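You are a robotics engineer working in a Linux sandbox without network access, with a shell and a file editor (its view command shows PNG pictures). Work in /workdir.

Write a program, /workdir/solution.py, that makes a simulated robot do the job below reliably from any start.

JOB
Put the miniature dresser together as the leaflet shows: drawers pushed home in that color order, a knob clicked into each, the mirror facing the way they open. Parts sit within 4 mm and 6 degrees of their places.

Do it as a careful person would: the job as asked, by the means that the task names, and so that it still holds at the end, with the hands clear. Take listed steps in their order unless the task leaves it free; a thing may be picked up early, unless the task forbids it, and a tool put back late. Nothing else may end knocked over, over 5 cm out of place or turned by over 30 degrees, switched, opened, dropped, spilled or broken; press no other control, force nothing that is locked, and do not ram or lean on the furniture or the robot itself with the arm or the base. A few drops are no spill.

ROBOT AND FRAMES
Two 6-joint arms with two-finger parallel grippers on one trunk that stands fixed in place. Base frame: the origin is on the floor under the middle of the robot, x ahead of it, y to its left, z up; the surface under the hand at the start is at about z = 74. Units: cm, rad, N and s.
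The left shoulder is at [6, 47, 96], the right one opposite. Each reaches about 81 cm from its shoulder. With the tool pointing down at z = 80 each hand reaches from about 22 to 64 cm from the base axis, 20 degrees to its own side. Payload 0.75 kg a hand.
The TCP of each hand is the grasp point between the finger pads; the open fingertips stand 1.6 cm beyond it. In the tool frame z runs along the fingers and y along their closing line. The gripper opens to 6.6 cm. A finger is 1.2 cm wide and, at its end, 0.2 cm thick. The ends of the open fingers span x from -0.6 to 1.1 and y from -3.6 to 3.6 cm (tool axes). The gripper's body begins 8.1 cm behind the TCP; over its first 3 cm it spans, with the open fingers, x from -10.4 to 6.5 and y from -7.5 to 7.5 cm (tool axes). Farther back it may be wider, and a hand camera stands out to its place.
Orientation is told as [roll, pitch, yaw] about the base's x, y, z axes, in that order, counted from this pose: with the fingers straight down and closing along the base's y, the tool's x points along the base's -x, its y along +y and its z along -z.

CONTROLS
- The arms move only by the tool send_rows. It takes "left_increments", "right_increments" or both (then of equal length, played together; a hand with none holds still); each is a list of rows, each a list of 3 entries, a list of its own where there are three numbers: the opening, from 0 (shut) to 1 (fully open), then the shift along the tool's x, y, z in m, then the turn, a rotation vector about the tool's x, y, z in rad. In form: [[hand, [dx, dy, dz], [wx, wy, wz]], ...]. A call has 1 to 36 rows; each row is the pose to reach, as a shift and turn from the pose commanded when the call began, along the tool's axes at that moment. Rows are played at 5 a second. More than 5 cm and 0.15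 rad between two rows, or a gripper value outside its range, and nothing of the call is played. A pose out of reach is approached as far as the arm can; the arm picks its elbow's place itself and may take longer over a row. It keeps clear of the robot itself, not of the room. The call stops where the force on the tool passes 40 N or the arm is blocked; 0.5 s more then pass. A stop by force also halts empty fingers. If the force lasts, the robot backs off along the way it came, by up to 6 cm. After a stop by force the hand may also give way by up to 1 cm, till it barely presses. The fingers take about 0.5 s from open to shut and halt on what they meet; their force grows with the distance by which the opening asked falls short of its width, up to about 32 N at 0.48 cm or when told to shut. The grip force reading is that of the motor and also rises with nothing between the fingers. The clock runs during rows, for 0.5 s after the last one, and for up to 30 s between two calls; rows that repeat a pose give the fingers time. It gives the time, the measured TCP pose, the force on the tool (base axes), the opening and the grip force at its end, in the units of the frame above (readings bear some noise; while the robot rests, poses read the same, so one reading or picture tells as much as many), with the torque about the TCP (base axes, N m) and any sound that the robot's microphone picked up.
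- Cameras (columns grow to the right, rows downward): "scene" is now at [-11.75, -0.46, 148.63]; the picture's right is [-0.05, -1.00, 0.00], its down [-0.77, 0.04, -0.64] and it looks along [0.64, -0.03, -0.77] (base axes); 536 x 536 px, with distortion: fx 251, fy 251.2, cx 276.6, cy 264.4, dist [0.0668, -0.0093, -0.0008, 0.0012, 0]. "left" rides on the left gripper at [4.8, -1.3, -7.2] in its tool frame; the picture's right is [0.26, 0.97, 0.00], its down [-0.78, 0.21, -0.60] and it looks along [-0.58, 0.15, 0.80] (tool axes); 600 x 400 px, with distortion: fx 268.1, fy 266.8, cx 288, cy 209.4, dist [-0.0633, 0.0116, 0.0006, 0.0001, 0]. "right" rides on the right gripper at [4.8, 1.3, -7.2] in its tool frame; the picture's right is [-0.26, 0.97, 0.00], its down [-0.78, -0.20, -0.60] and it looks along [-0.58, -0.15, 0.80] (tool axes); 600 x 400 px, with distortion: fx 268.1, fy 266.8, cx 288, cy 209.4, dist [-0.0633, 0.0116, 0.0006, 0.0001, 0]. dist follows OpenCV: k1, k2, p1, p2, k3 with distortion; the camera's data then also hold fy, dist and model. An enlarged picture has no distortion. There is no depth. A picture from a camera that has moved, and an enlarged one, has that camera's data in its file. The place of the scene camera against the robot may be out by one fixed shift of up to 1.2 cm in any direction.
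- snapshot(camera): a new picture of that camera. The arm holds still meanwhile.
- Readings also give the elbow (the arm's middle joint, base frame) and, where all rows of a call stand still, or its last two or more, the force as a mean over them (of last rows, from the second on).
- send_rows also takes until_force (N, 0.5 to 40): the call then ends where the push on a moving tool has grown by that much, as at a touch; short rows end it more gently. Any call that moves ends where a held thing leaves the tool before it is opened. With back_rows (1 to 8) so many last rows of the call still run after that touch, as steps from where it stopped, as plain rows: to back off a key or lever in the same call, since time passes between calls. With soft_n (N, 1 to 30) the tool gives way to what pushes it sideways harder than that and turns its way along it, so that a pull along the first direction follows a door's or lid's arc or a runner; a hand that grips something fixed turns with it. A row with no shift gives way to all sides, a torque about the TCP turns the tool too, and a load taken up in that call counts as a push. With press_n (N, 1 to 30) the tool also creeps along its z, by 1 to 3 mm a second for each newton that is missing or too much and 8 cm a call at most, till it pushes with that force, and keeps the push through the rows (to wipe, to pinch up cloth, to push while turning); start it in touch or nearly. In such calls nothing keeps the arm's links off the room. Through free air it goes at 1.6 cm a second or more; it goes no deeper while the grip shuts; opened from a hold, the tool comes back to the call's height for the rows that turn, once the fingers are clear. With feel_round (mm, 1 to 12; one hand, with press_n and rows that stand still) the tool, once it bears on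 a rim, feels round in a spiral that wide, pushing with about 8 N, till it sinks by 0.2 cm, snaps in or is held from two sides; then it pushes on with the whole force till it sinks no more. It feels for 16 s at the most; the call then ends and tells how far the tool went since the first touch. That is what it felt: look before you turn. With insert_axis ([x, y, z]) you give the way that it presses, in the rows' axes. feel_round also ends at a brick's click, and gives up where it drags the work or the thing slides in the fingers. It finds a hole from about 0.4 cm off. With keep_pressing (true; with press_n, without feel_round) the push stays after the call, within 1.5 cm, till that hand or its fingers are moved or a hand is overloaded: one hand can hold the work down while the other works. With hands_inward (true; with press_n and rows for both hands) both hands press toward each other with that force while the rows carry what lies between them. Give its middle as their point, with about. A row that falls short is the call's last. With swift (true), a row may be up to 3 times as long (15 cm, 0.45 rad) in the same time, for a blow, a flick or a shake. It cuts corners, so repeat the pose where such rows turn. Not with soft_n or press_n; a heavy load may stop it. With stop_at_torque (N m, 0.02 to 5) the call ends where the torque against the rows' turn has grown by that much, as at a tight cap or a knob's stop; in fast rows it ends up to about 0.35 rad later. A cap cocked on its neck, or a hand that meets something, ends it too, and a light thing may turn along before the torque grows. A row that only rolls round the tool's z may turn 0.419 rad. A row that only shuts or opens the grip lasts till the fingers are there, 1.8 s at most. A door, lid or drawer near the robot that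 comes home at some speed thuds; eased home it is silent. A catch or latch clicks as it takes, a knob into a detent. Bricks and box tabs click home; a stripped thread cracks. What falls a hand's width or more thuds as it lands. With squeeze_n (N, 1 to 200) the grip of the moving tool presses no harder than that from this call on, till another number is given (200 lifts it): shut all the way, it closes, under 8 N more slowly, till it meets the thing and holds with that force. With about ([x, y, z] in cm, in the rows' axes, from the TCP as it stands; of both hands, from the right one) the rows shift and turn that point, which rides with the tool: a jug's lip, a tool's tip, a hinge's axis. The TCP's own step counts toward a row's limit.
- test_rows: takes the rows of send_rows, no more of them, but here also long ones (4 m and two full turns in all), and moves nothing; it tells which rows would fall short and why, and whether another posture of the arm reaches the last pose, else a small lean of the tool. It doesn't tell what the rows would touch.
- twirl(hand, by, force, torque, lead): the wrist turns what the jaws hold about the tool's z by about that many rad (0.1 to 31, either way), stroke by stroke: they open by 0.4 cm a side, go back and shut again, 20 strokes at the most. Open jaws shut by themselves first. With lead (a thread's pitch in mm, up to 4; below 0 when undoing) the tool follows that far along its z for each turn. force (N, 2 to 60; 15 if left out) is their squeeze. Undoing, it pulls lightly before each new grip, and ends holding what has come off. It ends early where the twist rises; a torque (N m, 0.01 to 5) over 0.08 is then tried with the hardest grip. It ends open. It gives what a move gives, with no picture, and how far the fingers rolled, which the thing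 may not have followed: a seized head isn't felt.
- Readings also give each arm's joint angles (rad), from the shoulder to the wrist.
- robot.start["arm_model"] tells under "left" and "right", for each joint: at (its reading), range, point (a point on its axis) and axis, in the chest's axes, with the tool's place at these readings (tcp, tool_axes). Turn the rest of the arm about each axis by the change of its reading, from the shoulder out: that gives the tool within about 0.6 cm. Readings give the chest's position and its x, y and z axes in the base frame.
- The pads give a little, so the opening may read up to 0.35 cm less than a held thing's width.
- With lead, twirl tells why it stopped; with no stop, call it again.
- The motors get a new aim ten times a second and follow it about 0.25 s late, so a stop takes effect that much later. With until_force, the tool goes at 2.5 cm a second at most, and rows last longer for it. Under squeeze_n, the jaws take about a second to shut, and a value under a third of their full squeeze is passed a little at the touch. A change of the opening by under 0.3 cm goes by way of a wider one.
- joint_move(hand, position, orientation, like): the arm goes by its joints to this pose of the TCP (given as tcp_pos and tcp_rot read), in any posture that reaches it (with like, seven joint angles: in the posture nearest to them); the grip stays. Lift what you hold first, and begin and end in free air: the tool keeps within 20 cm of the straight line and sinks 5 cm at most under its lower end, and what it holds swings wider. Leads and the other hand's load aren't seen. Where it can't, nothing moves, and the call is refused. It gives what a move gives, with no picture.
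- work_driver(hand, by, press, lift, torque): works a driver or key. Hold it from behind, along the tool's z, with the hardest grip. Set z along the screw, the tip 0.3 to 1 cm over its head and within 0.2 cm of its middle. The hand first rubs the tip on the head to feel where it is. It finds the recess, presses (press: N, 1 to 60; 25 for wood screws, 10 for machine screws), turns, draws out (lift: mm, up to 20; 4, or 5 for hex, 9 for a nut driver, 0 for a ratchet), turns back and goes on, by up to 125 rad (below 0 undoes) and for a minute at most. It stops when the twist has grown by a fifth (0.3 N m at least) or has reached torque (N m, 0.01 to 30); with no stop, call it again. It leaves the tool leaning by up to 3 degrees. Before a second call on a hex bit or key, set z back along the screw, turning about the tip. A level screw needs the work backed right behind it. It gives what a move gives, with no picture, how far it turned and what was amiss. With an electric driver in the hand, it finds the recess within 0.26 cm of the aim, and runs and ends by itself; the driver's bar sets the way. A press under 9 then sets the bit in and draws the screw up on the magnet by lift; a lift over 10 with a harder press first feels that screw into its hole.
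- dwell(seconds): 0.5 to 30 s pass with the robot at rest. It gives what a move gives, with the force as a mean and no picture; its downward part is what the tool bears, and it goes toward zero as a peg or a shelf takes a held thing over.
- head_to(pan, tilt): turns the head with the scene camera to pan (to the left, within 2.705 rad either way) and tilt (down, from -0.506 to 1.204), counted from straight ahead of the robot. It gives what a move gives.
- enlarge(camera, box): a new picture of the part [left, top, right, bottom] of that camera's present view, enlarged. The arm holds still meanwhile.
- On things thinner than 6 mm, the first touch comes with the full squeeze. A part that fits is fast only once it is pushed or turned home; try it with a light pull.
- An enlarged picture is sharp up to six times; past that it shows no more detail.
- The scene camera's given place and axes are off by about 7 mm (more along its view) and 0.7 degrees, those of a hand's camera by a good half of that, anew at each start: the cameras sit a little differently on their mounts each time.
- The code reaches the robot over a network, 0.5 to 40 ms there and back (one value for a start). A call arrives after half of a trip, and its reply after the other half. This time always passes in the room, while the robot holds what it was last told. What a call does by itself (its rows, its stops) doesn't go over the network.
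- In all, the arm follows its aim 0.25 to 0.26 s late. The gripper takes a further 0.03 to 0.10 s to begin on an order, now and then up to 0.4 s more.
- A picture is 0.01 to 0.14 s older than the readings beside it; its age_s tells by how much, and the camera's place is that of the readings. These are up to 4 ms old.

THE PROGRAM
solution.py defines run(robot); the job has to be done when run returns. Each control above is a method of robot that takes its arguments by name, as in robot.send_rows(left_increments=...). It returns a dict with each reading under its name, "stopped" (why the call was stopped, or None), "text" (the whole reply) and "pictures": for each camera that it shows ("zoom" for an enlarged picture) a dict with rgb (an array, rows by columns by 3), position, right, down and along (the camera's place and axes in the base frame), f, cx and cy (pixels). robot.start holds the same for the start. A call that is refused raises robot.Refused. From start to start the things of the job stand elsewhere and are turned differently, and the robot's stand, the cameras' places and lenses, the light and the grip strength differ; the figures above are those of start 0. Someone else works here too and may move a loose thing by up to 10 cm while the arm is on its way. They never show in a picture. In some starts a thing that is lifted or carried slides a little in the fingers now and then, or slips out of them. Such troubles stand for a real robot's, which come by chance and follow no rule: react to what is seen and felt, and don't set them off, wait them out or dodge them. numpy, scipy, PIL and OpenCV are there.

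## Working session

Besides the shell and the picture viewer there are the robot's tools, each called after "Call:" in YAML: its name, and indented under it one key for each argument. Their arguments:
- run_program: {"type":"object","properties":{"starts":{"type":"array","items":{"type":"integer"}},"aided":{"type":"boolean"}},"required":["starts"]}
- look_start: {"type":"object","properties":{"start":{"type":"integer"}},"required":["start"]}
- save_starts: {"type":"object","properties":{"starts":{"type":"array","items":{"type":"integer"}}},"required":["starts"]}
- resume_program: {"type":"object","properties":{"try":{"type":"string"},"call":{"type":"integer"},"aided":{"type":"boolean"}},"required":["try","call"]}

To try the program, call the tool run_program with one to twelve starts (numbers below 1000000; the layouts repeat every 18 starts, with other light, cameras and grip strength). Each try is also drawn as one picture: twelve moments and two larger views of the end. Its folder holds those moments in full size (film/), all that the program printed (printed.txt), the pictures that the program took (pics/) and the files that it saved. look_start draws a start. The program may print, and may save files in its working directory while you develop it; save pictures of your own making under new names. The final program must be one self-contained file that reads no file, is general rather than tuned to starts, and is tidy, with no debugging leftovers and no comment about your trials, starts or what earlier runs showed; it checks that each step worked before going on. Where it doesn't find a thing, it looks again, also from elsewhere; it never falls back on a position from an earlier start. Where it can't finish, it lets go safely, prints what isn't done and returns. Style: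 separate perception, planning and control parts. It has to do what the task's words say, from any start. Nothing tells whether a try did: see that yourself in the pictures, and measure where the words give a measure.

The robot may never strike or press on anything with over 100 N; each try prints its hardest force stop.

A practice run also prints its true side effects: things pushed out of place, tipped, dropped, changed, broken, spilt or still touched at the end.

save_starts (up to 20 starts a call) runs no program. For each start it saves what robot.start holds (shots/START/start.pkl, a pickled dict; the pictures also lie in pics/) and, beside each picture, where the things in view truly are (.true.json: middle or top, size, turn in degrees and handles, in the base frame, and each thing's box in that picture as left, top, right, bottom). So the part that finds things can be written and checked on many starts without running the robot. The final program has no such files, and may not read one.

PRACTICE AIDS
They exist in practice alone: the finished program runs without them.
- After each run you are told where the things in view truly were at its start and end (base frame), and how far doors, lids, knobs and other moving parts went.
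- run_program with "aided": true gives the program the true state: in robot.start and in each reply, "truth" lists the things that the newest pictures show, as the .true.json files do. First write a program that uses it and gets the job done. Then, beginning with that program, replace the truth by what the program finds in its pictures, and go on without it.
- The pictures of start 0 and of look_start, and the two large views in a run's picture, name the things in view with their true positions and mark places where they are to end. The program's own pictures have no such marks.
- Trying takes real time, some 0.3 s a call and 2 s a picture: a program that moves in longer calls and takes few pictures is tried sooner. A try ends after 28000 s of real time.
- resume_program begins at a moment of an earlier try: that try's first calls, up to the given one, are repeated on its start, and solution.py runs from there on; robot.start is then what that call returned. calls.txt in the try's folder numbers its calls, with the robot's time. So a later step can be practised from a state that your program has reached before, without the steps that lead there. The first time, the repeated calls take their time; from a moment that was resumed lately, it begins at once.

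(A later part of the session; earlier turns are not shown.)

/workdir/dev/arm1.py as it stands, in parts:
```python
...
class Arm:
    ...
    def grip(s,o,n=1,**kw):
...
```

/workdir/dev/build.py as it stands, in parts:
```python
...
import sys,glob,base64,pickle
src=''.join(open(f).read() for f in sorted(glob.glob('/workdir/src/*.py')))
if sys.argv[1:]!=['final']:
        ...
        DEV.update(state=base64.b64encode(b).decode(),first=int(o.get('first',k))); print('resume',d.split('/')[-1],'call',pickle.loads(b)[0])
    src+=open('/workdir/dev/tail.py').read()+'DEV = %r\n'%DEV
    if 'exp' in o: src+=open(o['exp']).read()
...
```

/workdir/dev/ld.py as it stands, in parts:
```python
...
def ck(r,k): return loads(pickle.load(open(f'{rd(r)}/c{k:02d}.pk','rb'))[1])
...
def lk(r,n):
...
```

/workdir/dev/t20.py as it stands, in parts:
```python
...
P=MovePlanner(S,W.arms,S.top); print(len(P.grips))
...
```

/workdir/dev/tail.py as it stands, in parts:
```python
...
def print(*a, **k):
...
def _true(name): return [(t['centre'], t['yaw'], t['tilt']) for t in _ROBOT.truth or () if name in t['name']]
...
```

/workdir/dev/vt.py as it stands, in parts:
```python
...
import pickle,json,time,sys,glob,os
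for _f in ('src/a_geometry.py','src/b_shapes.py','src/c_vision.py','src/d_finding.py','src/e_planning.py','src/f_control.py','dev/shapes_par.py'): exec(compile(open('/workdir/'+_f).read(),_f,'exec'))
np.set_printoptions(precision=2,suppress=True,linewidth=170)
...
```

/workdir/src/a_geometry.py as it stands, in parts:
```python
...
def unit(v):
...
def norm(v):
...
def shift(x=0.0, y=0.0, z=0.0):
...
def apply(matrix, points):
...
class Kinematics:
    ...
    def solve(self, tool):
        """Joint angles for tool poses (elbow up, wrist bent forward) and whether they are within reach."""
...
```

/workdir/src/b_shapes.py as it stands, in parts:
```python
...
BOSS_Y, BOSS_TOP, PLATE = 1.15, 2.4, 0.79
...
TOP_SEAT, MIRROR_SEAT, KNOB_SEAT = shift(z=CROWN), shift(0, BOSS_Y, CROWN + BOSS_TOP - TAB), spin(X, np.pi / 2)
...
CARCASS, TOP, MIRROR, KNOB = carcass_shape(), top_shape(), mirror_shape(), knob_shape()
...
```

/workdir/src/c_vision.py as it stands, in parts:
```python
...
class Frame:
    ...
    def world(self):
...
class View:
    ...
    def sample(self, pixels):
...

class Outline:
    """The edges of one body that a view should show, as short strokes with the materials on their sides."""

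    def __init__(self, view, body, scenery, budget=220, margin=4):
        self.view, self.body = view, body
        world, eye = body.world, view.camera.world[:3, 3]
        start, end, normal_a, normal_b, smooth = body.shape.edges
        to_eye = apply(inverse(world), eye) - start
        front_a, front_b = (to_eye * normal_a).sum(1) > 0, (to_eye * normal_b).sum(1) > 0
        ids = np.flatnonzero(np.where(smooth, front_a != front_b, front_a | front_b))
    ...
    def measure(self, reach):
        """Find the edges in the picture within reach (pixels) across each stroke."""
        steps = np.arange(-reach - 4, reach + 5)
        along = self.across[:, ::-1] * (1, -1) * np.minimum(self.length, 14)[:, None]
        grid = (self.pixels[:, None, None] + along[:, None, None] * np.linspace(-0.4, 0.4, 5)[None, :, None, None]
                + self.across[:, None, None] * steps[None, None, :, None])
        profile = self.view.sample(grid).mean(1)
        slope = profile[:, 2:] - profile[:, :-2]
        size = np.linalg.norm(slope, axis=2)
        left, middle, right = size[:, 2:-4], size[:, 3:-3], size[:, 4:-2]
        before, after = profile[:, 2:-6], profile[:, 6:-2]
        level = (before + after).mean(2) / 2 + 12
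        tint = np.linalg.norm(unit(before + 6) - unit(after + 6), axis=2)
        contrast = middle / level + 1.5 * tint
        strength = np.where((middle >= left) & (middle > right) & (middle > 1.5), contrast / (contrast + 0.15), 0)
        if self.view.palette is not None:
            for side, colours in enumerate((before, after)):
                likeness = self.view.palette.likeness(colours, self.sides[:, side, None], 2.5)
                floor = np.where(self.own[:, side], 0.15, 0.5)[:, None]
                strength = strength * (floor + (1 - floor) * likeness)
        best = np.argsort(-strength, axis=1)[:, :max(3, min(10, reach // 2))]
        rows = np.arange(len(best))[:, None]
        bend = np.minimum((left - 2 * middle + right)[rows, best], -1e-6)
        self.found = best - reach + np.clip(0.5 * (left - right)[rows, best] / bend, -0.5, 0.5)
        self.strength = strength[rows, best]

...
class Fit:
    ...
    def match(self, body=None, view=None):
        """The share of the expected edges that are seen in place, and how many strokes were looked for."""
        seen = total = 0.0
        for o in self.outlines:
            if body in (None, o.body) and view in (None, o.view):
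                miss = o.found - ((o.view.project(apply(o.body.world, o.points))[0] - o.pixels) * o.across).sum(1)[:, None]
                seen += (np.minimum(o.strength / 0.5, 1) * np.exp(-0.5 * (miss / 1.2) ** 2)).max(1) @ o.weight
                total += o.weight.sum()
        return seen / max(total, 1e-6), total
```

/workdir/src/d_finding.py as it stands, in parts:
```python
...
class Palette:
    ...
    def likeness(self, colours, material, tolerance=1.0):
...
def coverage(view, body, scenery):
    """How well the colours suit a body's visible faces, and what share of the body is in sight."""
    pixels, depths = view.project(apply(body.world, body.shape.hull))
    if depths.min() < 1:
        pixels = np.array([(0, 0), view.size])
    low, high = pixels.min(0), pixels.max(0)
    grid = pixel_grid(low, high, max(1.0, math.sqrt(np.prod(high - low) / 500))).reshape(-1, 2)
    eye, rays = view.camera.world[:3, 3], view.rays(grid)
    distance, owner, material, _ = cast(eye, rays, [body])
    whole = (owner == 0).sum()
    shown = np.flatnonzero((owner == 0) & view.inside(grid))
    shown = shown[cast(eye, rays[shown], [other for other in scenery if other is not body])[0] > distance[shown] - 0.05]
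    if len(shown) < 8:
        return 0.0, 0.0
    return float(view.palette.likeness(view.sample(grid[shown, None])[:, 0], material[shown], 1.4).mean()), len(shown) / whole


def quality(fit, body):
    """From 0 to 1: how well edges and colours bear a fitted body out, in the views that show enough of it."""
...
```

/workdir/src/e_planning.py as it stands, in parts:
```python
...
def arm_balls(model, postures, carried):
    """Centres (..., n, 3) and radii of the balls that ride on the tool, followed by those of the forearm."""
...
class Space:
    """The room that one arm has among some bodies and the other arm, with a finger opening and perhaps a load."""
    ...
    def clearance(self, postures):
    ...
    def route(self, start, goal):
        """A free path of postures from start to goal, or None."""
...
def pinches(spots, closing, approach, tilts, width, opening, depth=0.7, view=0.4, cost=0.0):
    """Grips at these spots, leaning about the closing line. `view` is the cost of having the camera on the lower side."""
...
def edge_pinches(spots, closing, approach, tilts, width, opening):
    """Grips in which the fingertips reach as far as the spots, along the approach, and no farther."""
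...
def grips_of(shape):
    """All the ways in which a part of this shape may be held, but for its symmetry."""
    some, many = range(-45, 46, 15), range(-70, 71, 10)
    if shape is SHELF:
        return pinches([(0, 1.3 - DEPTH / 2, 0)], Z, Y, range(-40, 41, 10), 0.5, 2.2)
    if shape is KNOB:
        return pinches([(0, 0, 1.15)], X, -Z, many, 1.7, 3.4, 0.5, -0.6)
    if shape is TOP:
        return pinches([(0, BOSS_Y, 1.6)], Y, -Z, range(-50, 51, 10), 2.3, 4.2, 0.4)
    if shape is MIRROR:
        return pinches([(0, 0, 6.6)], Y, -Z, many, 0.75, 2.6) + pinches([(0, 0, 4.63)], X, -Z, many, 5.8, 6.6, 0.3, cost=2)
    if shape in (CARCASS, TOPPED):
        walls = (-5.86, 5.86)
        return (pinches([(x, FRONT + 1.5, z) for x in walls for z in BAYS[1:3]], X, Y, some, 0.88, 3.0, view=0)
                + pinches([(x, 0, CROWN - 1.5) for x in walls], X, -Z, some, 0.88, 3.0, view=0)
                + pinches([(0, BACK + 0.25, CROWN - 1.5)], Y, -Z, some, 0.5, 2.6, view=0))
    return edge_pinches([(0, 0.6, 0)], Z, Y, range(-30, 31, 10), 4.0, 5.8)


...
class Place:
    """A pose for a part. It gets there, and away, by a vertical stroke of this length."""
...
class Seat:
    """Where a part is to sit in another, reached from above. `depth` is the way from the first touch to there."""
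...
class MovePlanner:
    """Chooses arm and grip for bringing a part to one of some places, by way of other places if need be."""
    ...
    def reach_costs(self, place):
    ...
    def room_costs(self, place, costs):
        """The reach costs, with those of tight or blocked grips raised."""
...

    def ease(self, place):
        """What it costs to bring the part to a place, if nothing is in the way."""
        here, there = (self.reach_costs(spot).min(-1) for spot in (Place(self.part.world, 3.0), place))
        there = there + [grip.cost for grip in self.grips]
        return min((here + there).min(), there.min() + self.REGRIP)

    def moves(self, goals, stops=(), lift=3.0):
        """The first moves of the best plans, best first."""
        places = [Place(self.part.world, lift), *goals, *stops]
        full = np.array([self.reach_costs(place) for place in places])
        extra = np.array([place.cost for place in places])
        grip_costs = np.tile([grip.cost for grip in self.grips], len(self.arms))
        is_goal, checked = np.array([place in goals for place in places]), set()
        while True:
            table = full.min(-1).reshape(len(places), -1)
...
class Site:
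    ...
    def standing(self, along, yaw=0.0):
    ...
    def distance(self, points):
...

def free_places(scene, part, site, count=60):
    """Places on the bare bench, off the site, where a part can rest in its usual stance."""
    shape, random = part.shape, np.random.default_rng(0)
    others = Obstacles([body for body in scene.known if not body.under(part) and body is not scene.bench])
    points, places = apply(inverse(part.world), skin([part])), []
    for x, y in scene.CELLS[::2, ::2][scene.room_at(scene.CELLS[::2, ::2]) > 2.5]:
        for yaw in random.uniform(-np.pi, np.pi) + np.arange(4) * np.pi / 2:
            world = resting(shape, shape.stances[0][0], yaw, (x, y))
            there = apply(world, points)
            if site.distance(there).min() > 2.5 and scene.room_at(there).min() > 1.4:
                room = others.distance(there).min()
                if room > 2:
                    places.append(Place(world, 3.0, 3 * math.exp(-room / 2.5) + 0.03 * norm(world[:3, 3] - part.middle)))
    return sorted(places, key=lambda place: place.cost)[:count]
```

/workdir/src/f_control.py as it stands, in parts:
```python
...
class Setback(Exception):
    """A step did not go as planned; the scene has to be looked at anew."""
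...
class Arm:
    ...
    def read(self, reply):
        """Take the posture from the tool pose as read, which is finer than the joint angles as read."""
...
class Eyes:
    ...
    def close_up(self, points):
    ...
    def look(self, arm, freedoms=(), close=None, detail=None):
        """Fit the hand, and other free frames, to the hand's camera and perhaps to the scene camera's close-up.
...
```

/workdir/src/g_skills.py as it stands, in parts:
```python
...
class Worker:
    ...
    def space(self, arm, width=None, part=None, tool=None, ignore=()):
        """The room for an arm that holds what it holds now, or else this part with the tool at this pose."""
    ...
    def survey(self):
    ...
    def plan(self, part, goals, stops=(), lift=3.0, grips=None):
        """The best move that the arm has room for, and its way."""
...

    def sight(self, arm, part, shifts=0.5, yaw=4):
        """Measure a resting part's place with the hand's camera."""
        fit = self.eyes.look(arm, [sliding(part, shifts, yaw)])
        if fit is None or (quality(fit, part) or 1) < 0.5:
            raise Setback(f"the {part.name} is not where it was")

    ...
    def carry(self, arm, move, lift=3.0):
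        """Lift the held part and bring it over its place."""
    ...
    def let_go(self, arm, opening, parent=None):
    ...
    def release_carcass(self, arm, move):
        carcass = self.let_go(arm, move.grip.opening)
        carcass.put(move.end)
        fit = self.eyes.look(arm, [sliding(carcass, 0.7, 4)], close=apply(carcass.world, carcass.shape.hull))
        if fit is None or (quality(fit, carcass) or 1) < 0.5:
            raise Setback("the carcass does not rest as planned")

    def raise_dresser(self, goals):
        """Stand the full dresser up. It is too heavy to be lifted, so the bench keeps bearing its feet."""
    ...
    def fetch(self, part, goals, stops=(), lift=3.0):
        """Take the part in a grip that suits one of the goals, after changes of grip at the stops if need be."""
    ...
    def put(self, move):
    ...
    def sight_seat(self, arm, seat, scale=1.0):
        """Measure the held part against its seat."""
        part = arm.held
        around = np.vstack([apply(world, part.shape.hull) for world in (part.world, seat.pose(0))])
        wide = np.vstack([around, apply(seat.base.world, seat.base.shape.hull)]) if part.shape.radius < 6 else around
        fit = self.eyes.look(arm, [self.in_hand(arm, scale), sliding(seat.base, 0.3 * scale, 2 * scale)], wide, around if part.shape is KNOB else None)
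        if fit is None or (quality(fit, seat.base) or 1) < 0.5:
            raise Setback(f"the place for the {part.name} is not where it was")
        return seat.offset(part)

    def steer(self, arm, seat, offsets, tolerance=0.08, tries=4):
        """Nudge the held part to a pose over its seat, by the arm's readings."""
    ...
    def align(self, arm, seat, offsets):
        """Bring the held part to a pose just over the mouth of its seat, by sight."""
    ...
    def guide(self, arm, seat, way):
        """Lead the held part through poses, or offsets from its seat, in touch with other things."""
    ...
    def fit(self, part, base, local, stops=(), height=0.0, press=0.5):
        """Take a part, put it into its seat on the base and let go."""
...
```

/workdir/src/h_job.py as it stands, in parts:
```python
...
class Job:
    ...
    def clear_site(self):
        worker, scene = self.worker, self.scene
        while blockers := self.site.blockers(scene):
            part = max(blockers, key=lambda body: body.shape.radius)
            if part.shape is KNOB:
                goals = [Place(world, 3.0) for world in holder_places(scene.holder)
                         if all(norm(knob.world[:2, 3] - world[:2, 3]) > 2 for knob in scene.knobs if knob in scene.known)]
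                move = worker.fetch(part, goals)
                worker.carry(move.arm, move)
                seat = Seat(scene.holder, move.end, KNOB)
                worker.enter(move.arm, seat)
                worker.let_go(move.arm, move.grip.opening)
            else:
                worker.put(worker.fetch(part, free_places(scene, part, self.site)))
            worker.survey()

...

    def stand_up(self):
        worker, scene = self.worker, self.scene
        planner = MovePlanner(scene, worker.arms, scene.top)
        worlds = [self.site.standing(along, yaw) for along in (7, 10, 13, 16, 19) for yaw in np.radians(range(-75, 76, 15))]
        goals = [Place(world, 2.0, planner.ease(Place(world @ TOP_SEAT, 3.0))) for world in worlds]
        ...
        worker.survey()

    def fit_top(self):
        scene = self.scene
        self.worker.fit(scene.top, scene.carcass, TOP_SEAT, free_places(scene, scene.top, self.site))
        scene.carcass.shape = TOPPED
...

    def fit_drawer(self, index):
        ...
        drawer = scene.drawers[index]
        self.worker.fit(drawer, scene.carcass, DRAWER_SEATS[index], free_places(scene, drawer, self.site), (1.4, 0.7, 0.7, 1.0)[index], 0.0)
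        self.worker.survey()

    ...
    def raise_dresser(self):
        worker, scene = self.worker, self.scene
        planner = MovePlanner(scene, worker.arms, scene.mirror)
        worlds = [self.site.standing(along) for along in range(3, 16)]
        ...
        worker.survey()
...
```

```bash
cd /workdir && cat >> dev/t20.py <<'E'
print(P.room_costs(Place(S.top.world,3),P.reach_costs(Place(S.top.world,3)))[1,:,0]); print(P.room_costs(pl,P.reach_costs(pl))[1,:,0])
arm=W.arms[1]
for g in P.grips[8:]:
    sp=Space(arm.model,P.others,g.opening); q=arm.model.solve(S.top.world@g.tool)[0]
    c,r=arm_balls(arm.model,q,sp.carried); d=sp.obstacles.distance(c)-r; print(d.min(),c[d.argmin()],r[d.argmin()])
for m in itertools.islice(P.moves([pl]),10):
    tool=m.start@m.grip.tool; sp=W.space(m.arm,m.grip.width,S.top,tool)
    ends=m.arm.model.solve(np.array([shift(z=3)@tool,shift(z=m.place.stroke)@m.end@m.grip.tool]))[0]
    print(m.arm.side,ends,sp.clearance(ends),sp.route(*ends) is not None)
E
python dev/t20.py 013_start1 7 | tail -22
```

```text
carcass [36.1 -3.1 85.7] z[0. 0. 1.] x[ 0. -1.  0.] top [ 50.1 -33.5  75.2] z[0. 0. 1.] x[ 1.   -0.02 -0.  ] [26. -3.]
14
[1.37 1.41 0.55 0.53 0.19 0.12 0.24 0.04 0.44 0.06 1.2  0.24  inf 1.98]
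[ inf  inf  inf  inf  inf  inf  inf  inf 0.4  0.53 0.09 0.1  0.03 0.03]
[0.08 0.09 0.34 0.37  inf  inf  inf  inf  inf  inf  inf  inf  inf  inf]
[np.float64(0.2), np.float64(0.6), np.float64(0.1), np.float64(0.5), np.float64(0.0), np.float64(0.4), np.float64(0.2), np.float64(0.2), np.float64(0.4), np.float64(0.0), np.float64(0.5), np.float64(0.1), np.float64(0.6), np.float64(0.2)]
4 [0.6, 0.3, 0.3, 0.4, 0.5, 0.3, 0.2, 0.2, 0.3, 0.6, 0.9, 1.0, 0.4, 0.3, 0.3, 0.5, 0.9, 0.7, 0.5, 0.4, 0.4, 0.6, 0.6, 0.6]
7 [0.6, 0.4, 0.4, 0.5, 0.7, 0.4, 0.3, 0.3, 0.4, 0.8, 1.0, 1.0, 0.4, 0.4, 0.5, 0.8, 2.6, 1.1, 0.6, 0.5, 0.6, 0.7, 0.7, 0.7]
10 [0.6, 0.5, 0.6, 0.9, 1.3, 0.6, 0.4, 0.4, 0.4, 1.1, 1.1, 0.8, 0.4, 0.5, 0.7, 1.8, 4.3, 1.4, 0.9, 0.7, 0.8, 0.8, 0.7, 0.7]
13 [0.8, 0.7, 1.0, 2.0, 2.9, 0.8, 0.5, 0.4, 0.5, 1.2, 1.3, 0.7, 0.5, 0.6, 1.4, 4.7, 4.3, 2.2, 1.0, 0.8, 0.8, 1.0, 0.9, 0.9]
16 [0.8, 1.0, 1.6, 4.8, 4.5, 1.3, 0.6, 0.5, 0.6, 1.8, 1.9, 0.7, 0.7, 1.3, 3.7, 4.7, 4.4, 2.9, 1.6, 1.0, 1.0, 1.2, 1.2, 1.1]
19 [1.1, 1.7, 3.3, 4.9, 4.7, 2.9, 1.1, 0.7, 0.9, 2.0, 2.1, 1.0, 1.7, 3.1, 4.9, 4.9, 4.6, 4.7, 2.1, 1.6, 1.3, 1.4, 1.3, 1.2]
0
[1.63 1.67 0.78 0.75 0.37 0.31 0.41 0.21  inf  inf  inf  inf  inf  inf]
[ inf  inf  inf  inf  inf  inf  inf  inf 0.52 0.64 0.22 0.23 0.18 0.18]
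-0.6875397921676836 [ 56.2  -31.26  84.88] 2.5
-0.6651905663127078 [ 61.18 -31.34  86.83] 2.5
-2.1816473890587904 [ 57.71 -31.28  83.68] 2.5
-2.7580376120892875 [ 62.96 -31.37  84.74] 2.5
-1.4927087834218753 [ 59.   -31.31  82.23] 2.5
-5.128649825626951 [ 64.35 -31.39  82.37] 2.5
```

```bash
cd /workdir && cat > dev/ed.py <<'E'
def sub(f,a,b,c=1):
    f='/workdir/'+(f if '/' in f else {'a':'src/a_geometry.py','b':'src/b_shapes.py','c':'src/c_vision.py','d':'src/d_finding.py','e':'src/e_planning.py','f':'src/f_control.py','g':'src/g_skills.py','h':'src/h_job.py','t':'dev/tail.py'}[f])
    s=open(f).read(); assert s.count(a)>=1,('NOT FOUND',f,a); assert c==0 or s.count(a)==1,('MANY',f,a); open(f,'w').write(s.replace(a,b))
def cut(f,a,b,new):
    "replace from the start of a up to (not including) b"
    f='/workdir/'+(f if '/' in f else {'a':'src/a_geometry.py','b':'src/b_shapes.py','c':'src/c_vision.py','d':'src/d_finding.py','e':'src/e_planning.py','f':'src/f_control.py','g':'src/g_skills.py','h':'src/h_job.py','t':'dev/tail.py'}[f])
    s=open(f).read(); assert s.count(a)==1,('A',s.count(a),a); i=s.index(a); j=s.index(b,i+1) if b else len(s); open(f,'w').write(s[:i]+new+s[j:])
E
python - <<'E'
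exec(open('/workdir/dev/ed.py').read())
sub('e','''pinches([(0, BOSS_Y, 1.6)], Y, -Z, range(-50, 51, 10), 2.3, 4.2, 0.4)''','''edge_pinches([(0, BOSS_Y, PLATE + 0.4)], Y, -Z, range(-60, 61, 10), 2.3, 4.2)''')
cut('e','    def ease(self','    def moves(','''    def ease(self, places):
        """What it costs to bring the part to each of these places, if nothing is in the way there."""
        start = Place(self.part.world, 3.0)
        here = self.room_costs(start, self.reach_costs(start)).min(-1)
        costs = [self.reach_costs(place).min(-1) + [grip.cost for grip in self.grips] for place in places]
        return [min((here + there).min(), there.min() + self.REGRIP) for there in costs]

''')
cut('h','    def stand_up','    def fit_top','''    def places_for(self, worlds, stroke, part, seat):
        """Places for the carcass, each with what it will cost to fit the next part there."""
        costs = MovePlanner(self.scene, self.worker.arms, part).ease([Place(world @ seat, 3.0) for world in worlds])
        return [Place(world, stroke, cost) for world, cost in zip(worlds, costs)]

    def stand_up(self):
        worker, scene = self.worker, self.scene
        worlds = [self.site.standing(along, yaw) for along in (7, 10, 13, 16, 19) for yaw in np.radians(range(-180, 180, 15))]
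        worker.put(worker.fetch(scene.carcass, self.places_for(worlds, 2.0, scene.top, TOP_SEAT), (), 2.0))
        worker.survey()

''')
cut('h','''        planner = MovePlanner(scene, worker.arms, scene.mirror)''','        worker.survey()','''        worker.raise_dresser(self.places_for([self.site.standing(along) for along in range(3, 16)], 0.0, scene.mirror, MIRROR_SEAT))
''')
sub('e','def free_places(scene, part, site, count=60):\n    """Places on the bare bench, off the site, where','def free_places(scene, part, site=None, count=60):\n    """Places on the bare bench, and off the site if one is given, where')
sub('e','if site.distance(there).min() > 2.5 and','if (site is None or site.distance(there).min() > 2.5) and')
sub('h','free_places(scene, scene.top, self.site)','free_places(scene, scene.top)')
sub('h','free_places(scene, drawer, self.site)','free_places(scene, drawer)')
E
cat > dev/t20.py <<'E'
exec(open('/workdir/dev/ld.py').read())
job=ck(sys.argv[1],int(sys.argv[2])); W=job.worker; S=job.scene
P=MovePlanner(S,W.arms,S.top); print(len(P.grips))
for along in (4,7,10,13,16,19):
    print(along,np.round(P.ease([Place(job.site.standing(along,np.radians(y))@TOP_SEAT,3) for y in range(-180,180,15)]),1))
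fp=free_places(S,S.top); print(len(fp))
worlds = [job.site.standing(along, yaw) for along in (7, 10, 13, 16, 19) for yaw in np.radians(range(-180, 180, 15))]
m=W.plan(S.carcass,job.places_for(worlds,2.0,S.top,TOP_SEAT),(),2.0); print(m.arm.side,m.end.round(2),m.place.cost)
E
python dev/t20.py 013_start1 6; python dev/build.py from=013_start1:6 stop=10 exp=dev/x2.py
```

```text
26
4 [0.7 0.5 0.5 0.6 0.7 0.8 0.8 0.9 1.  1.1 1.2 1.3 1.3 1.2 1.1 1.2 1.3 0.9 0.7 0.6 0.6 0.8 0.8 0.8]
7 [0.7 0.5 0.6 0.7 1.  1.  1.  1.2 1.4 1.6 1.8 2.1 2.4 2.  2.1 2.5 2.8 1.3 0.8 0.7 0.7 0.8 0.8 0.8]
10 [0.8 0.6 0.7 1.1 1.9 1.8 1.8 2.2 4.2 4.5 4.5 4.4 4.2 4.2 4.4 4.6 4.3 1.6 1.  0.9 0.9 0.9 0.9 0.9]
13 [0.9 0.9 1.1 2.  4.4 4.4 4.3 4.2 4.3 4.6 4.6 4.3 4.3 4.3 4.6 4.7 4.3 1.7 1.2 1.  1.  1.2 1.1 1.1]
16 [1.  1.1 1.6 4.7 4.5 4.5 4.3 4.3 4.3 4.6 4.6 4.3 4.3 4.4 4.7 4.7 4.4 1.9 1.5 1.2 1.1 1.3 1.3 1.2]
19 [1.3 1.5 2.  4.9 4.5 4.6 4.4 4.3 4.4 4.7 4.7 4.4 4.4 4.5 4.9 4.8 4.5 2.6 1.5 1.4 1.4 1.5 1.5 1.3]
0
right [[ 0.97 -0.26  0.   33.  ]
 [ 0.26  0.97  0.   -3.  ]
 [ 0.    0.    1.   74.  ]
 [ 0.    0.    0.    1.  ]] 0.6527334213268201
resume 013_start1 call 187
```

Call:
resume_program:
  try: "013_start1"
  call: 187
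  aided: true

```text
start 1: the program ran to its end; ended at 352 s after 61 calls; force stops 0; side effects: none; picture: runs/014_start1/film.png
truly, at the start (base frame, cm): miniature dresser middle [49.8, -2.2, 85.7], turned -90.0 degrees; shelf board middle [40.0, -18.7, 78.6], turned -90.0 degrees; shelf board middle [46.0, -18.7, 78.6], turned -90.0 degrees; shelf board middle [52.0, -18.7, 78.6], turned -90.0 degrees; dresser top middle [49.4, -32.7, 75.2], turned -2.0 degrees; oval mirror middle [34.0, -18.7, 78.3], turned -90.0 degrees; blue drawer middle [40.3, 14.9, 78.4], turned -176.0 degrees; teal drawer middle [48.6, 23.1, 78.4], turned -8.0 degrees; green drawer middle [33.3, 26.4, 78.4], turned -172.0 degrees; cream drawer middle [53.3, 12.2, 78.4], turned -102.0 degrees; copper knob middle [27.9, -29.1, 75.4], turned 157.0 degrees; copper knob middle [36.3, -40.7, 75.4], turned -108.0 degrees; copper knob middle [36.4, -0.9, 75.4], turned -36.0 degrees; copper knob middle [29.0, -16.3, 75.4], turned 127.0 degrees; leaflet middle [64.1, 13.8, 99.5], turned -90.0 degrees; door key middle [36.3, 37.5, 77.5], turned -90.0 degrees
truly, at the end (base frame, cm): miniature dresser middle [32.7, -2.0, 85.7], turned 15.0 degrees; shelf board middle [32.8, -2.3, 82.7], turned -165.0 degrees; shelf board middle [32.8, -2.3, 87.4], turned 15.0 degrees; shelf board middle [32.8, -2.3, 92.1], turned 15.0 degrees; dresser top middle [32.8, -2.1, 97.8], turned 15.0 degrees; oval mirror middle [34.0, -18.7, 78.3], turned -90.0 degrees; blue drawer middle [40.3, 14.9, 78.4], turned -176.0 degrees; teal drawer middle [48.6, 23.1, 78.4], turned -8.0 degrees; green drawer middle [33.3, 26.4, 78.4], turned -172.0 degrees; cream drawer middle [53.3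, 12.2, 78.4], turned -102.0 degrees; copper knob middle [27.9, -29.1, 75.4], turned 157.0 degrees; copper knob middle [36.3, -40.7, 75.4], turned -108.0 degrees; copper knob middle [37.5, -30.8, 75.8], turned 55.0 degrees; copper knob middle [29.0, -16.3, 75.4], turned 127.0 degrees; leaflet middle [64.1, 13.8, 99.5], turned -90.0 degrees; door key middle [36.3, 37.5, 77.5], turned -90.0 degrees
Traceback (most recent call last):
  File "solution.py", line 2227, in lay_down
    self.worker.put(self.worker.fetch(carcass, [Place(site.lying(carcass.shape), 2.0)], stops, 2.0))
                    ~~~~~~~~~~~~~~~~~^^^^^^^^^^^^^^^^^^^^^^^^^^^^^^^^^^^^^^^^^^^^^^^^^^^^^^^^^^^^^^
  File "solution.py", line 2097, in fetch
    self.take(part, move)
    ~~~~~~~~~^^^^^^^^^^^^
  File "solution.py", line 2012, in take
    self.sight(arm, part)
    ~~~~~~~~~~^^^^^^^^^^^
  File "solution.py", line 2000, in sight
    raise Setback(f"the {part.name} is not where it was")
<run_path>.Setback: the carcass is not where it was

== end #248 t=352 real=143
```

```bash
cd /workdir && cut -c1-200 $(ls -d runs/* | tail -1)/trace.txt | head -130
```

```text
== 6 stand the carcass up  #187 t=0 real=0
   plan carcass right last=True from [38. -9. 83.] along [-0.28 -0.   -0.96] to [40. -5. 86.] along [-0.25  0.93 -0.26] cam [ 0.07 -0.25 -0.97] 0.3s
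   #189 look r 0.84/409 hand 0.01 0.1 | carcass q0.75 0.15 0.3  1.9s
   #192 fingers (0,) -> 0.86
   #195 look r 0.79/356 0.86/499 hand 0.10 0.2 | carcass q0.77 0.59 2.2  2.9s
   #198 look r 0.75/360 0.86/484 hand 0.05 0.1 | carcass q0.79 0.03 0.1  2.4s
   #201 fingers (3.0,) -> 2.97
   #204 look r 0.73/396 0.85/510 hand 0.04 0.1 | carcass q0.77 0.05 0.2  3.1s
   #208 survey missing [] moved [] 3.2s
== 7 fit the top  #208 t=300 real=55
   plan top right last=True from [ 49. -32.  77.] along [ 0.17 -0.   -0.99] to [32. -2. 99.] along [ 0.16  0.04 -0.99] cam [0.95 0.26 0.17] 0.2s
   #210 look r 0.90/282 hand 0.09 0.3 | top q0.88 0.09 0.2  1.7s
   #213 fingers (0,) -> 2.31
   #217 look r 0.87/356 0.87/392 hand 0.12 0.2 | top q0.81 0.14 0.1 | carcass q0.78 0.06 0.2  2.8s
        seen [ 0.04  0.01  2.7  -0.31  0.09  0.21]
   #218 guide [ 0.03 -0.07  1.03 -0.23  0.38  0.03] [8.3, 17.5, 2.5] w2.31
   #219 steer [-0.01 -0.03  1.15  0.12  0.37 -0.03] [6.1, 11.4, 0.2] w2.31
   #221 look r 0.87/349 0.88/339 hand 0.04 0.0 | top q0.79 0.00 0.0 | carcass q0.80 0.07 0.1  2.3s
        seen [-0.11 -0.04  1.15  0.1   0.33 -0.18]
   #222 steer [-0.05  0.03  1.26  0.46  0.04  0.41] [7.4, 15.7, 1.4] w2.31
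   #224 steer [-0.01  0.04  0.99  0.54 -0.09 -0.19] [6.8, 13.3, 3.0] w2.31
   #226 steer [-0.08 -0.    0.73  0.66  0.03 -0.04] [0.1, 2.1, -1.3] w2.31
   #227 guide [-0.08  0.04  0.11  0.19 -0.35  0.1 ] [7.5, 15.4, 5.8] w2.31
   #229 look r 0.87/348 0.88/313 hand 0.02 0.0 | top q0.83 0.01 0.3 | carcass q0.81 0.03 0.2  3.1s
        seen [-0.1   0.05  0.1   0.11 -0.1  -0.04]
   #230 guide [-0.06  0.07  0.07  0.38 -0.45  0.02] [2.2, 8.4, 12.8] w2.34
   #231 guide [-0.08  0.06  0.1   0.28 -0.21 -0.01] [-7.3, -13.0, -3.0] w2.34
  PULL TEST
   #233 look r 0.88/356 0.88/313 hand 0.01 0.1 | top q0.82 0.02 0.4 | carcass q0.83 0.00 0.0  2.6s
        seen [-0.1   0.04  0.11 -0.08  0.04 -0.03]
   #234 guide [-0.11  0.03  0.44 -0.34  0.35 -0.  ] [-7.8, -13.4, -4.9] w2.34
   #236 look r 0.88/353 0.88/326 hand 0.02 0.0 | top q0.82 0.00 0.0 | carcass q0.82 0.00 0.0  2.8s
        seen [-0.1   0.04  0.45 -0.36  0.34 -0.03]
   #237 guide [-0.05  0.06  0.15  0.79 -0.5   0.25] [5.1, 13.7, 8.0] w2.34
   #238 guide [-0.05  0.01  0.15  0.2  -0.06 -0.01] [-7.7, -13.5, -3.4] w2.34
   #240 look r 0.88/356 0.88/315 hand 0.03 0.0 | top q0.82 0.02 0.4 | carcass q0.83 0.01 0.1  2.4s
        seen [-0.1   0.01  0.14  0.05  0.31 -0.06]
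   #241 fingers (4.2,) -> 4.22
   #246 survey missing [] moved [] 3.5s
== 8 lay the dresser down  #246 t=346 real=136
   plan carcass right last=True from [40. -5. 86.] along [-0.26  0.93 -0.26] to [38. -9. 83.] along [-0.24 -0.   -0.97] cam [-0.97 -0.    0.24] 0.2s
   #248 look r 0.74/447 hand 0.22 0.1 | carcass q0.47 0.17 0.5  1.3s
Traceback (most recent call last):
  File "solution.py", line 2227, in lay_down
    self.worker.put(self.worker.fetch(carcass, [Place(site.lying(carcass.shape), 2.0)], stops, 2.0))
                    ~~~~~~~~~~~~~~~~~^^^^^^^^^^^^^^^^^^^^^^^^^^^^^^^^^^^^^^^^^^^^^^^^^^^^^^^^^^^^^^
  File "solution.py", line 2097, in fetch
    self.take(part, move)
    ~~~~~~~~~^^^^^^^^^^^^
  File "solution.py", line 2012, in take
    self.sight(arm, part)
    ~~~~~~~~~~^^^^^^^^^^^
  File "solution.py", line 2000, in sight
    raise Setback(f"the {part.name} is not where it was")
<run_path>.Setback: the carcass is not where it was

== end #248 t=352 real=143
```

```bash
cd /workdir && python dev/sh.py 014 1 1.3 248 240 && cat > dev/t21.py <<'E'
exec(open('/workdir/dev/ld.py').read())
job,arm,fr,a,k,truth=lk(sys.argv[1],int(sys.argv[2])); fit=job.worker.eyes.look(arm,fr,*a,**k)
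for v in fit.views:
    for b in fit.bodies:
        m=fit.match(b,v)
        if m[1]>2: print(b.name,np.round(m,2),np.round(coverage(v,b,fit.scenery),2))
E
python dev/t21.py 014 248
```

```text
shelf [ 0.54 58.26] [0.64 0.69]
shelf [ 0.79 53.46] [0.55 0.81]
shelf [ 0.73 10.18] [0.31 0.11]
green [0.73 3.6 ] [0. 0.]
teal [ 0.72 41.14] [0.83 0.66]
blue [ 0.65 77.29] [0.8  0.72]
carcass [ 0.64 71.73] [0.48 0.27]
top [ 0.91 21.36] [0.62 0.14]
cream [  0.85 110.58] [0.95 1.  ]
```

View /workdir/v/a.png

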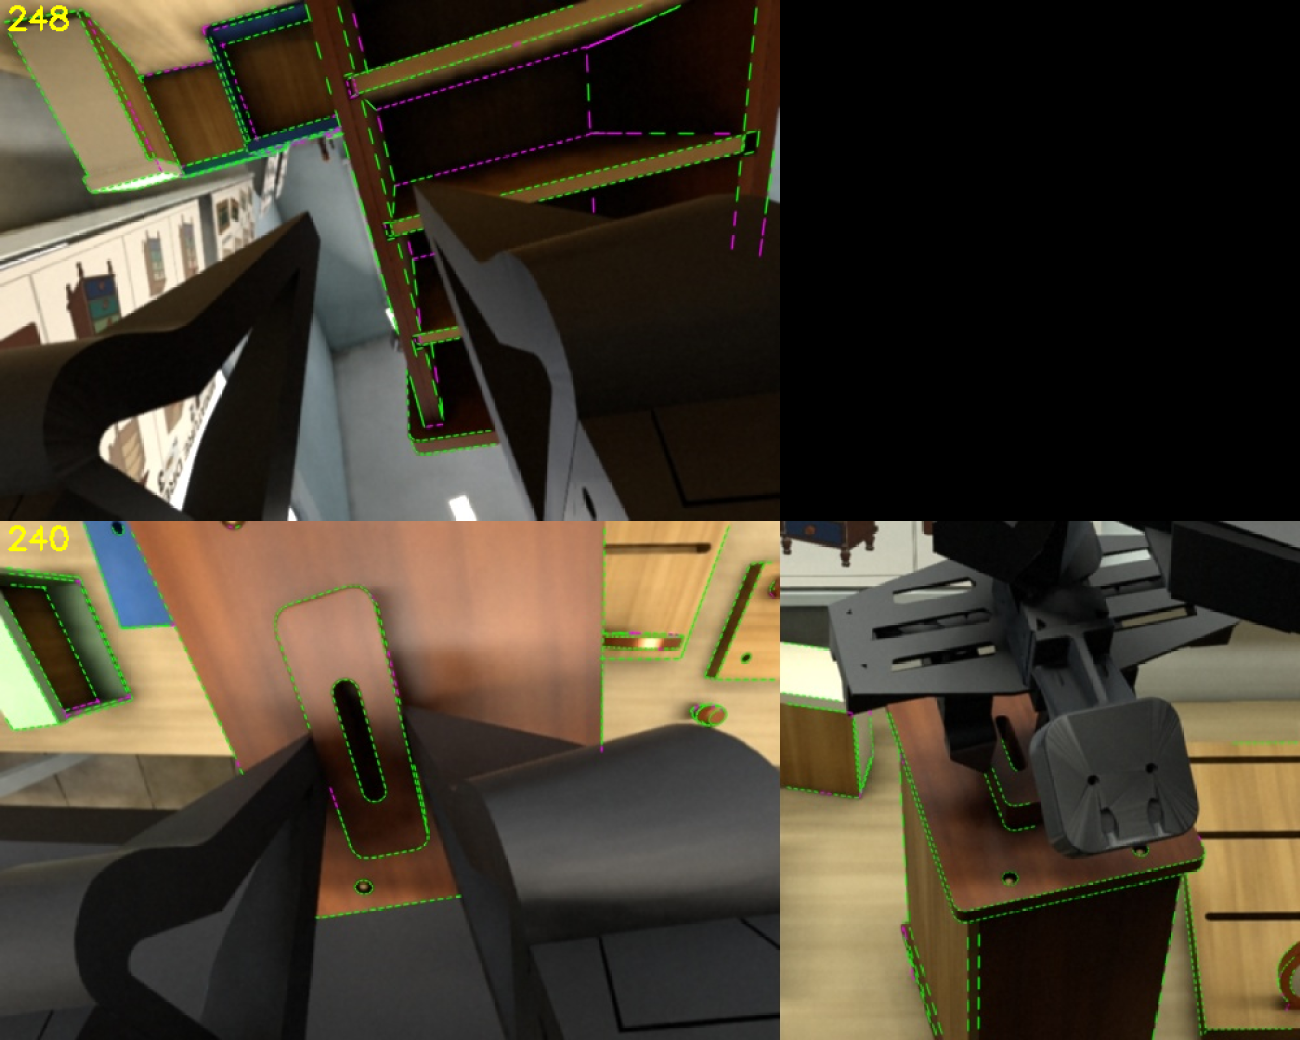

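```bash
cd /workdir && python - <<'E'
exec(open('/workdir/dev/ed.py').read())
sub('c','''        tint = np.linalg.norm(unit(before + 6) - unit(after + 6), axis=2)
''','''        self.lit = lit(profile[:, reach:reach + 9].max(1))
        tint = np.linalg.norm(unit(before + 6) - unit(after + 6), axis=2)
''')
sub('c','''class Outline:
''','''def lit(colours):
    """How much can be told from pixels of these colours: little where they are nearly black."""
    return np.clip((colours.max(-1) - 12) / 16, 0.2, 1)


class Outline:
''')
sub('c','''.max(1) @ o.weight
                total += o.weight.sum()''','''.max(1) @ (o.weight * o.lit)
                total += o.weight @ o.lit''')
sub('d','''    return float(view.palette.likeness(view.sample(grid[shown, None])[:, 0], material[shown], 1.4).mean()), len(shown) / whole''','''    colours = view.sample(grid[shown, None])[:, 0]
    return float(np.average(view.palette.likeness(colours, material[shown], 1.4), weights=lit(colours))), len(shown) / whole''')
sub('g','''        if fit is None or (quality(fit, part) or 1) < 0.5:
            raise Setback(f"the {part.name} is not where it was")''','''        self.confirm(fit, part)''')
sub('g','''    def sight(self, arm, part''','''    def confirm(self, fit, part):
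        if fit is None or (quality(fit, part) or 1) < 0.42:
            raise Setback(f"the {part.name} is not where it was thought to be")

    def sight(self, arm, part''')
sub('g','''        if fit is None or (quality(fit, carcass) or 1) < 0.5:
            raise Setback("the carcass does not rest as planned")''','''        self.confirm(fit, carcass)''')
sub('g','''        if fit is None or (quality(fit, seat.base) or 1) < 0.5:
            raise Setback(f"the place for the {part.name} is not where it was")''','''        self.confirm(fit, seat.base)''')
E
python dev/t21.py 014 248;  python dev/build.py from=014_start1:8 stop=15
```

```text
shelf [ 0.68 43.85] [0.72 0.69]
shelf [ 0.92 44.38] [0.66 0.81]
shelf [0.78 9.25] [0.47 0.11]
green [0.73 3.6 ] [0. 0.]
teal [ 0.72 41.14] [0.84 0.66]
blue [ 0.67 70.95] [0.86 0.72]
carcass [ 0.71 61.1 ] [0.64 0.27]
top [ 0.91 21.36] [0.65 0.14]
cream [  0.85 110.58] [0.95 1.  ]
resume 014_start1 call 246
```

Call:
resume_program:
  try: "014_start1"
  call: 246
  aided: true

```text
start 1: the program ran to its end; ended at 370 s after 17 calls; force stops 0; side effects: none; picture: runs/015_start1/film.png
truly, at the start (base frame, cm): miniature dresser middle [49.8, -2.2, 85.7], turned -90.0 degrees; shelf board middle [40.0, -18.7, 78.6], turned -90.0 degrees; shelf board middle [46.0, -18.7, 78.6], turned -90.0 degrees; shelf board middle [52.0, -18.7, 78.6], turned -90.0 degrees; dresser top middle [49.4, -32.7, 75.2], turned -2.0 degrees; oval mirror middle [34.0, -18.7, 78.3], turned -90.0 degrees; blue drawer middle [40.3, 14.9, 78.4], turned -176.0 degrees; teal drawer middle [48.6, 23.1, 78.4], turned -8.0 degrees; green drawer middle [33.3, 26.4, 78.4], turned -172.0 degrees; cream drawer middle [53.3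, 12.2, 78.4], turned -102.0 degrees; copper knob middle [27.9, -29.1, 75.4], turned 157.0 degrees; copper knob middle [36.3, -40.7, 75.4], turned -108.0 degrees; copper knob middle [36.4, -0.9, 75.4], turned -36.0 degrees; copper knob middle [29.0, -16.3, 75.4], turned 127.0 degrees; leaflet middle [64.1, 13.8, 99.5], turned -90.0 degrees; door key middle [36.3, 37.5, 77.5], turned -90.0 degrees
truly, at the end (base frame, cm): miniature dresser middle [34.5, -1.6, 78.9], turned -79.0 degrees; shelf board middle [31.7, -2.2, 79.2], turned 101.0 degrees; shelf board middle [36.4, -1.2, 79.1], turned -79.0 degrees; shelf board middle [41.0, -0.4, 79.0], turned -79.0 degrees; dresser top middle [49.7, 3.5, 75.2], turned -80.0 degrees; oval mirror middle [34.0, -18.7, 78.3], turned -90.0 degrees; blue drawer middle [40.3, 14.9, 78.4], turned -176.0 degrees; teal drawer middle [48.6, 23.1, 78.4], turned -8.0 degrees; green drawer middle [33.3, 26.4, 78.4], turned -172.0 degrees; cream drawer middle [55.8, 12.1, 78.5], turned -80.0 degrees; copper knob middle [27.9, -29.1, 75.4], turned 157.0 degrees; copper knob middle [36.3, -40.7, 75.4], turned -108.0 degrees; copper knob middle [37.5, -30.8, 75.8], turned 55.0 degrees; copper knob middle [29.0, -16.3, 75.4], turned 127.0 degrees; door key middle [36.3, 37.5, 77.5], turned -90.0 degrees; leaflet middle [64.1, 13.8, 99.5], turned -90.0 degrees
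Traceback (most recent call last):
  File "solution.py", line 2115, in put
    self.swing_carcass(move.arm, move)
    ~~~~~~~~~~~~~~~~~~^^^^^^^^^^^^^^^^
  File "solution.py", line 2080, in swing_carcass
    self.release_carcass(arm, move)
    ~~~~~~~~~~~~~~~~~~~~^^^^^^^^^^^
  File "solution.py", line 2086, in release_carcass
    self.confirm(fit, carcass)
    ~~~~~~~~~~~~^^^^^^^^^^^^^^
  File "solution.py", line 2005, in confirm
    raise Setback(f"the {part.name} is not where it was thought to be")
<run_path>.Setback: the carcass is not where it was thought to be

== end #263 t=370 real=59
```

```bash
cd /workdir && cut -c1-200 $(ls -d runs/* | tail -1)/trace.txt | head -150
```

```text
== 8 lay the dresser down  #246 t=0 real=0
   plan carcass right last=True from [40. -5. 86.] along [-0.26  0.93 -0.26] to [38. -9. 83.] along [-0.24 -0.   -0.97] cam [-0.97 -0.    0.24] 0.2s
   #248 look r 0.80/410 hand 0.20 0.1 | carcass q0.58 0.18 0.5  2.2s
   #251 fingers (0,) -> 0.86
   #254 look r 0.71/331 0.41/643 hand 0.07 0.5 | carcass q0.38 1.13 5.3  3.7s
   #257 look r 0.58/358 0.40/612 hand 0.06 0.2 | carcass q0.34 0.16 1.2  3.2s
   #260 fingers (3.0,) -> 3.00
   #263 look r 0.60/444 0.32/600 hand 0.04 0.2 | carcass q0.21 0.66 0.5  3.3s
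Traceback (most recent call last):
  File "solution.py", line 2115, in put
    self.swing_carcass(move.arm, move)
    ~~~~~~~~~~~~~~~~~~^^^^^^^^^^^^^^^^
  File "solution.py", line 2080, in swing_carcass
    self.release_carcass(arm, move)
    ~~~~~~~~~~~~~~~~~~~~^^^^^^^^^^^
  File "solution.py", line 2086, in release_carcass
    self.confirm(fit, carcass)
    ~~~~~~~~~~~~^^^^^^^^^^^^^^
  File "solution.py", line 2005, in confirm
    raise Setback(f"the {part.name} is not where it was thought to be")
<run_path>.Setback: the carcass is not where it was thought to be

== end #263 t=370 real=59
```

```bash
cd /workdir && python dev/sh.py 015 1 1.0 254 257 263
```

```text
(no output)
```

View /workdir/v/a.png

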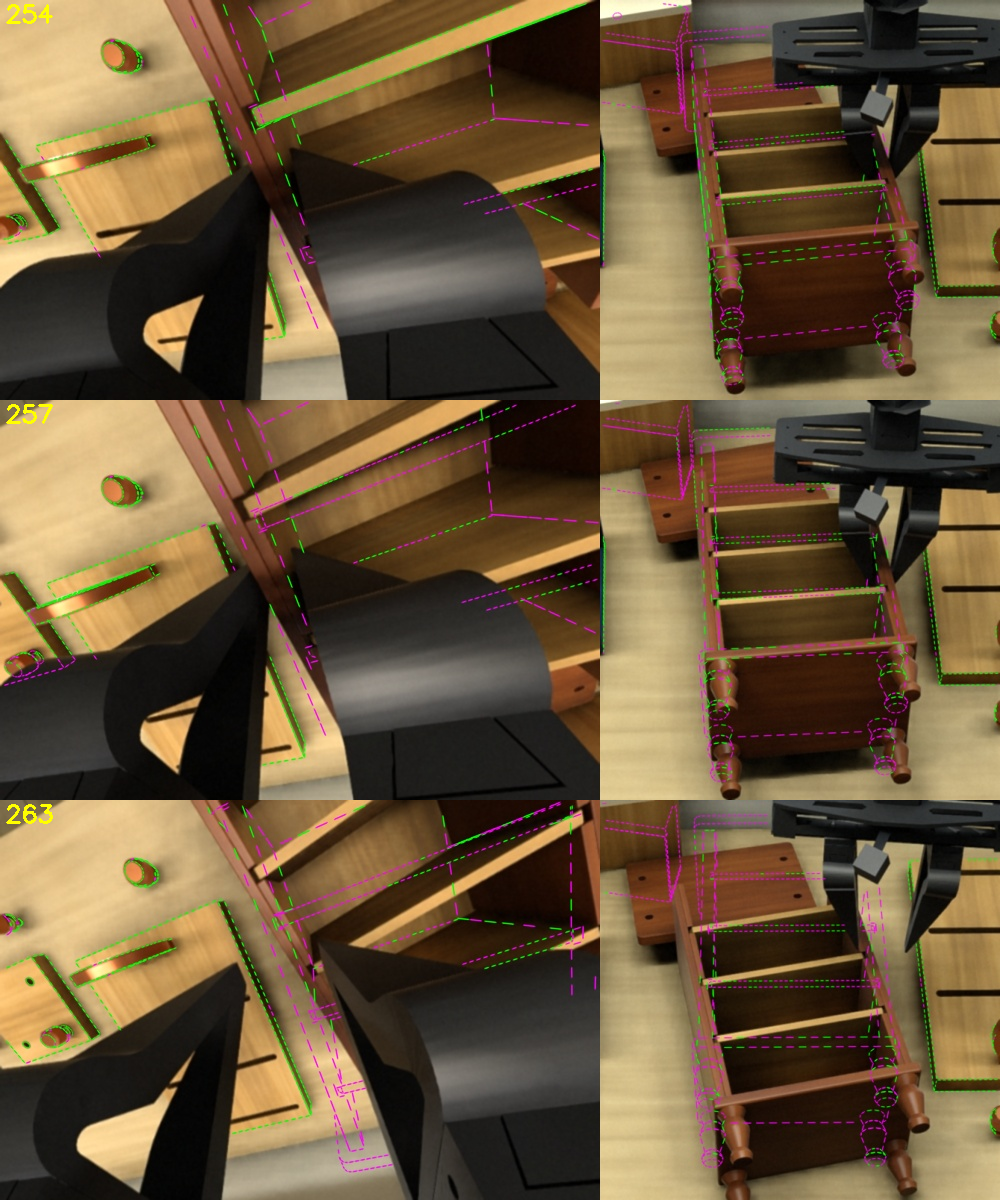

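```bash
cd /workdir
cat > dev/x3.py <<'E'

def experiment(job):
    w, scene = job.worker, job.scene
    knob, drawer = [k for k in scene.knobs if k.world[2, 3] > 75.1][0], scene.drawers[3]
    move = w.fetch(knob, [Place(drawer.world @ KNOB_SEAT, 2.8)])
    arm, seat = move.arm, Seat(drawer, move.end, KNOB)
    w.carry(arm, move)
    w.align(arm, seat, (seat.depth + 0.45,))
    w.sight_seat(arm, seat, .3)
    for h in (1.0, 0.8): w.steer(arm, seat, (h,), 0.05, 2)
    for h in np.arange(0.7, -1.0, -0.1):
        w.guide(arm, seat, [(h,)]); print('      aim', round(h, 2), _true('knob'))
    w.sight_seat(arm, seat, .5)
    for h in (0, 0.3, 0.6, 0.9): w.guide(arm, seat, [(h,)])
    w.eyes.close_up(apply(drawer.world, drawer.shape.hull)); print('  ', _true('blue'), _true('knob'))
    for h in (0.3, 0, -0.2): w.guide(arm, seat, [(h,)])
    w.let_go(arm, 3.4, drawer)
    w.eyes.look(arm, [], apply(drawer.world, drawer.shape.hull), apply(knob.world, KNOB.hull))
E
python dev/build.py from=014_start1:8 exp=dev/x3.py
```

```text
resume 014_start1 call 246
```

Call:
resume_program:
  try: "014_start1"
  call: 246
  aided: true

```text
start 1: the program ran to its end; ended at 346 s after 0 calls; force stops 0; side effects: none; picture: runs/016_start1/film.png
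truly, at the start (base frame, cm): miniature dresser middle [49.8, -2.2, 85.7], turned -90.0 degrees; shelf board middle [40.0, -18.7, 78.6], turned -90.0 degrees; shelf board middle [46.0, -18.7, 78.6], turned -90.0 degrees; shelf board middle [52.0, -18.7, 78.6], turned -90.0 degrees; dresser top middle [49.4, -32.7, 75.2], turned -2.0 degrees; oval mirror middle [34.0, -18.7, 78.3], turned -90.0 degrees; blue drawer middle [40.3, 14.9, 78.4], turned -176.0 degrees; teal drawer middle [48.6, 23.1, 78.4], turned -8.0 degrees; green drawer middle [33.3, 26.4, 78.4], turned -172.0 degrees; cream drawer middle [53.3, 12.2, 78.4], turned -102.0 degrees; copper knob middle [27.9, -29.1, 75.4], turned 157.0 degrees; copper knob middle [36.3, -40.7, 75.4], turned -108.0 degrees; copper knob middle [36.4, -0.9, 75.4], turned -36.0 degrees; copper knob middle [29.0, -16.3, 75.4], turned 127.0 degrees; leaflet middle [64.1, 13.8, 99.5], turned -90.0 degrees; door key middle [36.3, 37.5, 77.5], turned -90.0 degrees
truly, at the end (base frame, cm): miniature dresser middle [32.7, -2.0, 85.7], turned 15.0 degrees; shelf board middle [32.8, -2.3, 82.7], turned -165.0 degrees; dresser top middle [32.8, -2.1, 97.8], turned 15.0 degrees; oval mirror middle [34.0, -18.7, 78.3], turned -90.0 degrees; blue drawer middle [40.3, 14.9, 78.4], turned -176.0 degrees; teal drawer middle [48.6, 23.1, 78.4], turned -8.0 degrees; green drawer middle [33.3, 26.4, 78.4], turned -172.0 degrees; cream drawer middle [53.3, 12.2, 78.4], turned -102.0 degrees; copper knob middle [27.9, -29.1, 75.4], turned 157.0 degrees; copper knob middle [36.3, -40.7, 75.4], turned -108.0 degrees; copper knob middle [37.5, -30.8, 75.8], turned 55.0 degrees; copper knob middle [29.0, -16.3, 75.4], turned 127.0 degrees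; door key middle [36.3, 37.5, 77.5], turned -90.0 degrees; thumb nut middle [33.0, 44.0, 74.8], turned 90.0 degrees; thumb nut middle [33.0, 49.5, 74.8], turned 90.0 degrees; spacer sleeve middle [39.5, 44.0, 75.1], turned -90.0 degrees
Traceback (most recent call last):
  File "solution.py", line 2415, in experiment
    move = w.fetch(knob, [Place(drawer.world @ KNOB_SEAT, 2.8)])
  File "solution.py", line 2105, in fetch
    move = self.plan(part, goals, stops, lift)
  File "solution.py", line 2346, in g
    r = f(self, *a, **k)
  File "solution.py", line 2001, in plan
    raise Setback(f"no way to move the {part.name}")
<run_path>.Setback: no way to move the knob

== end #246 t=0 real=0
```

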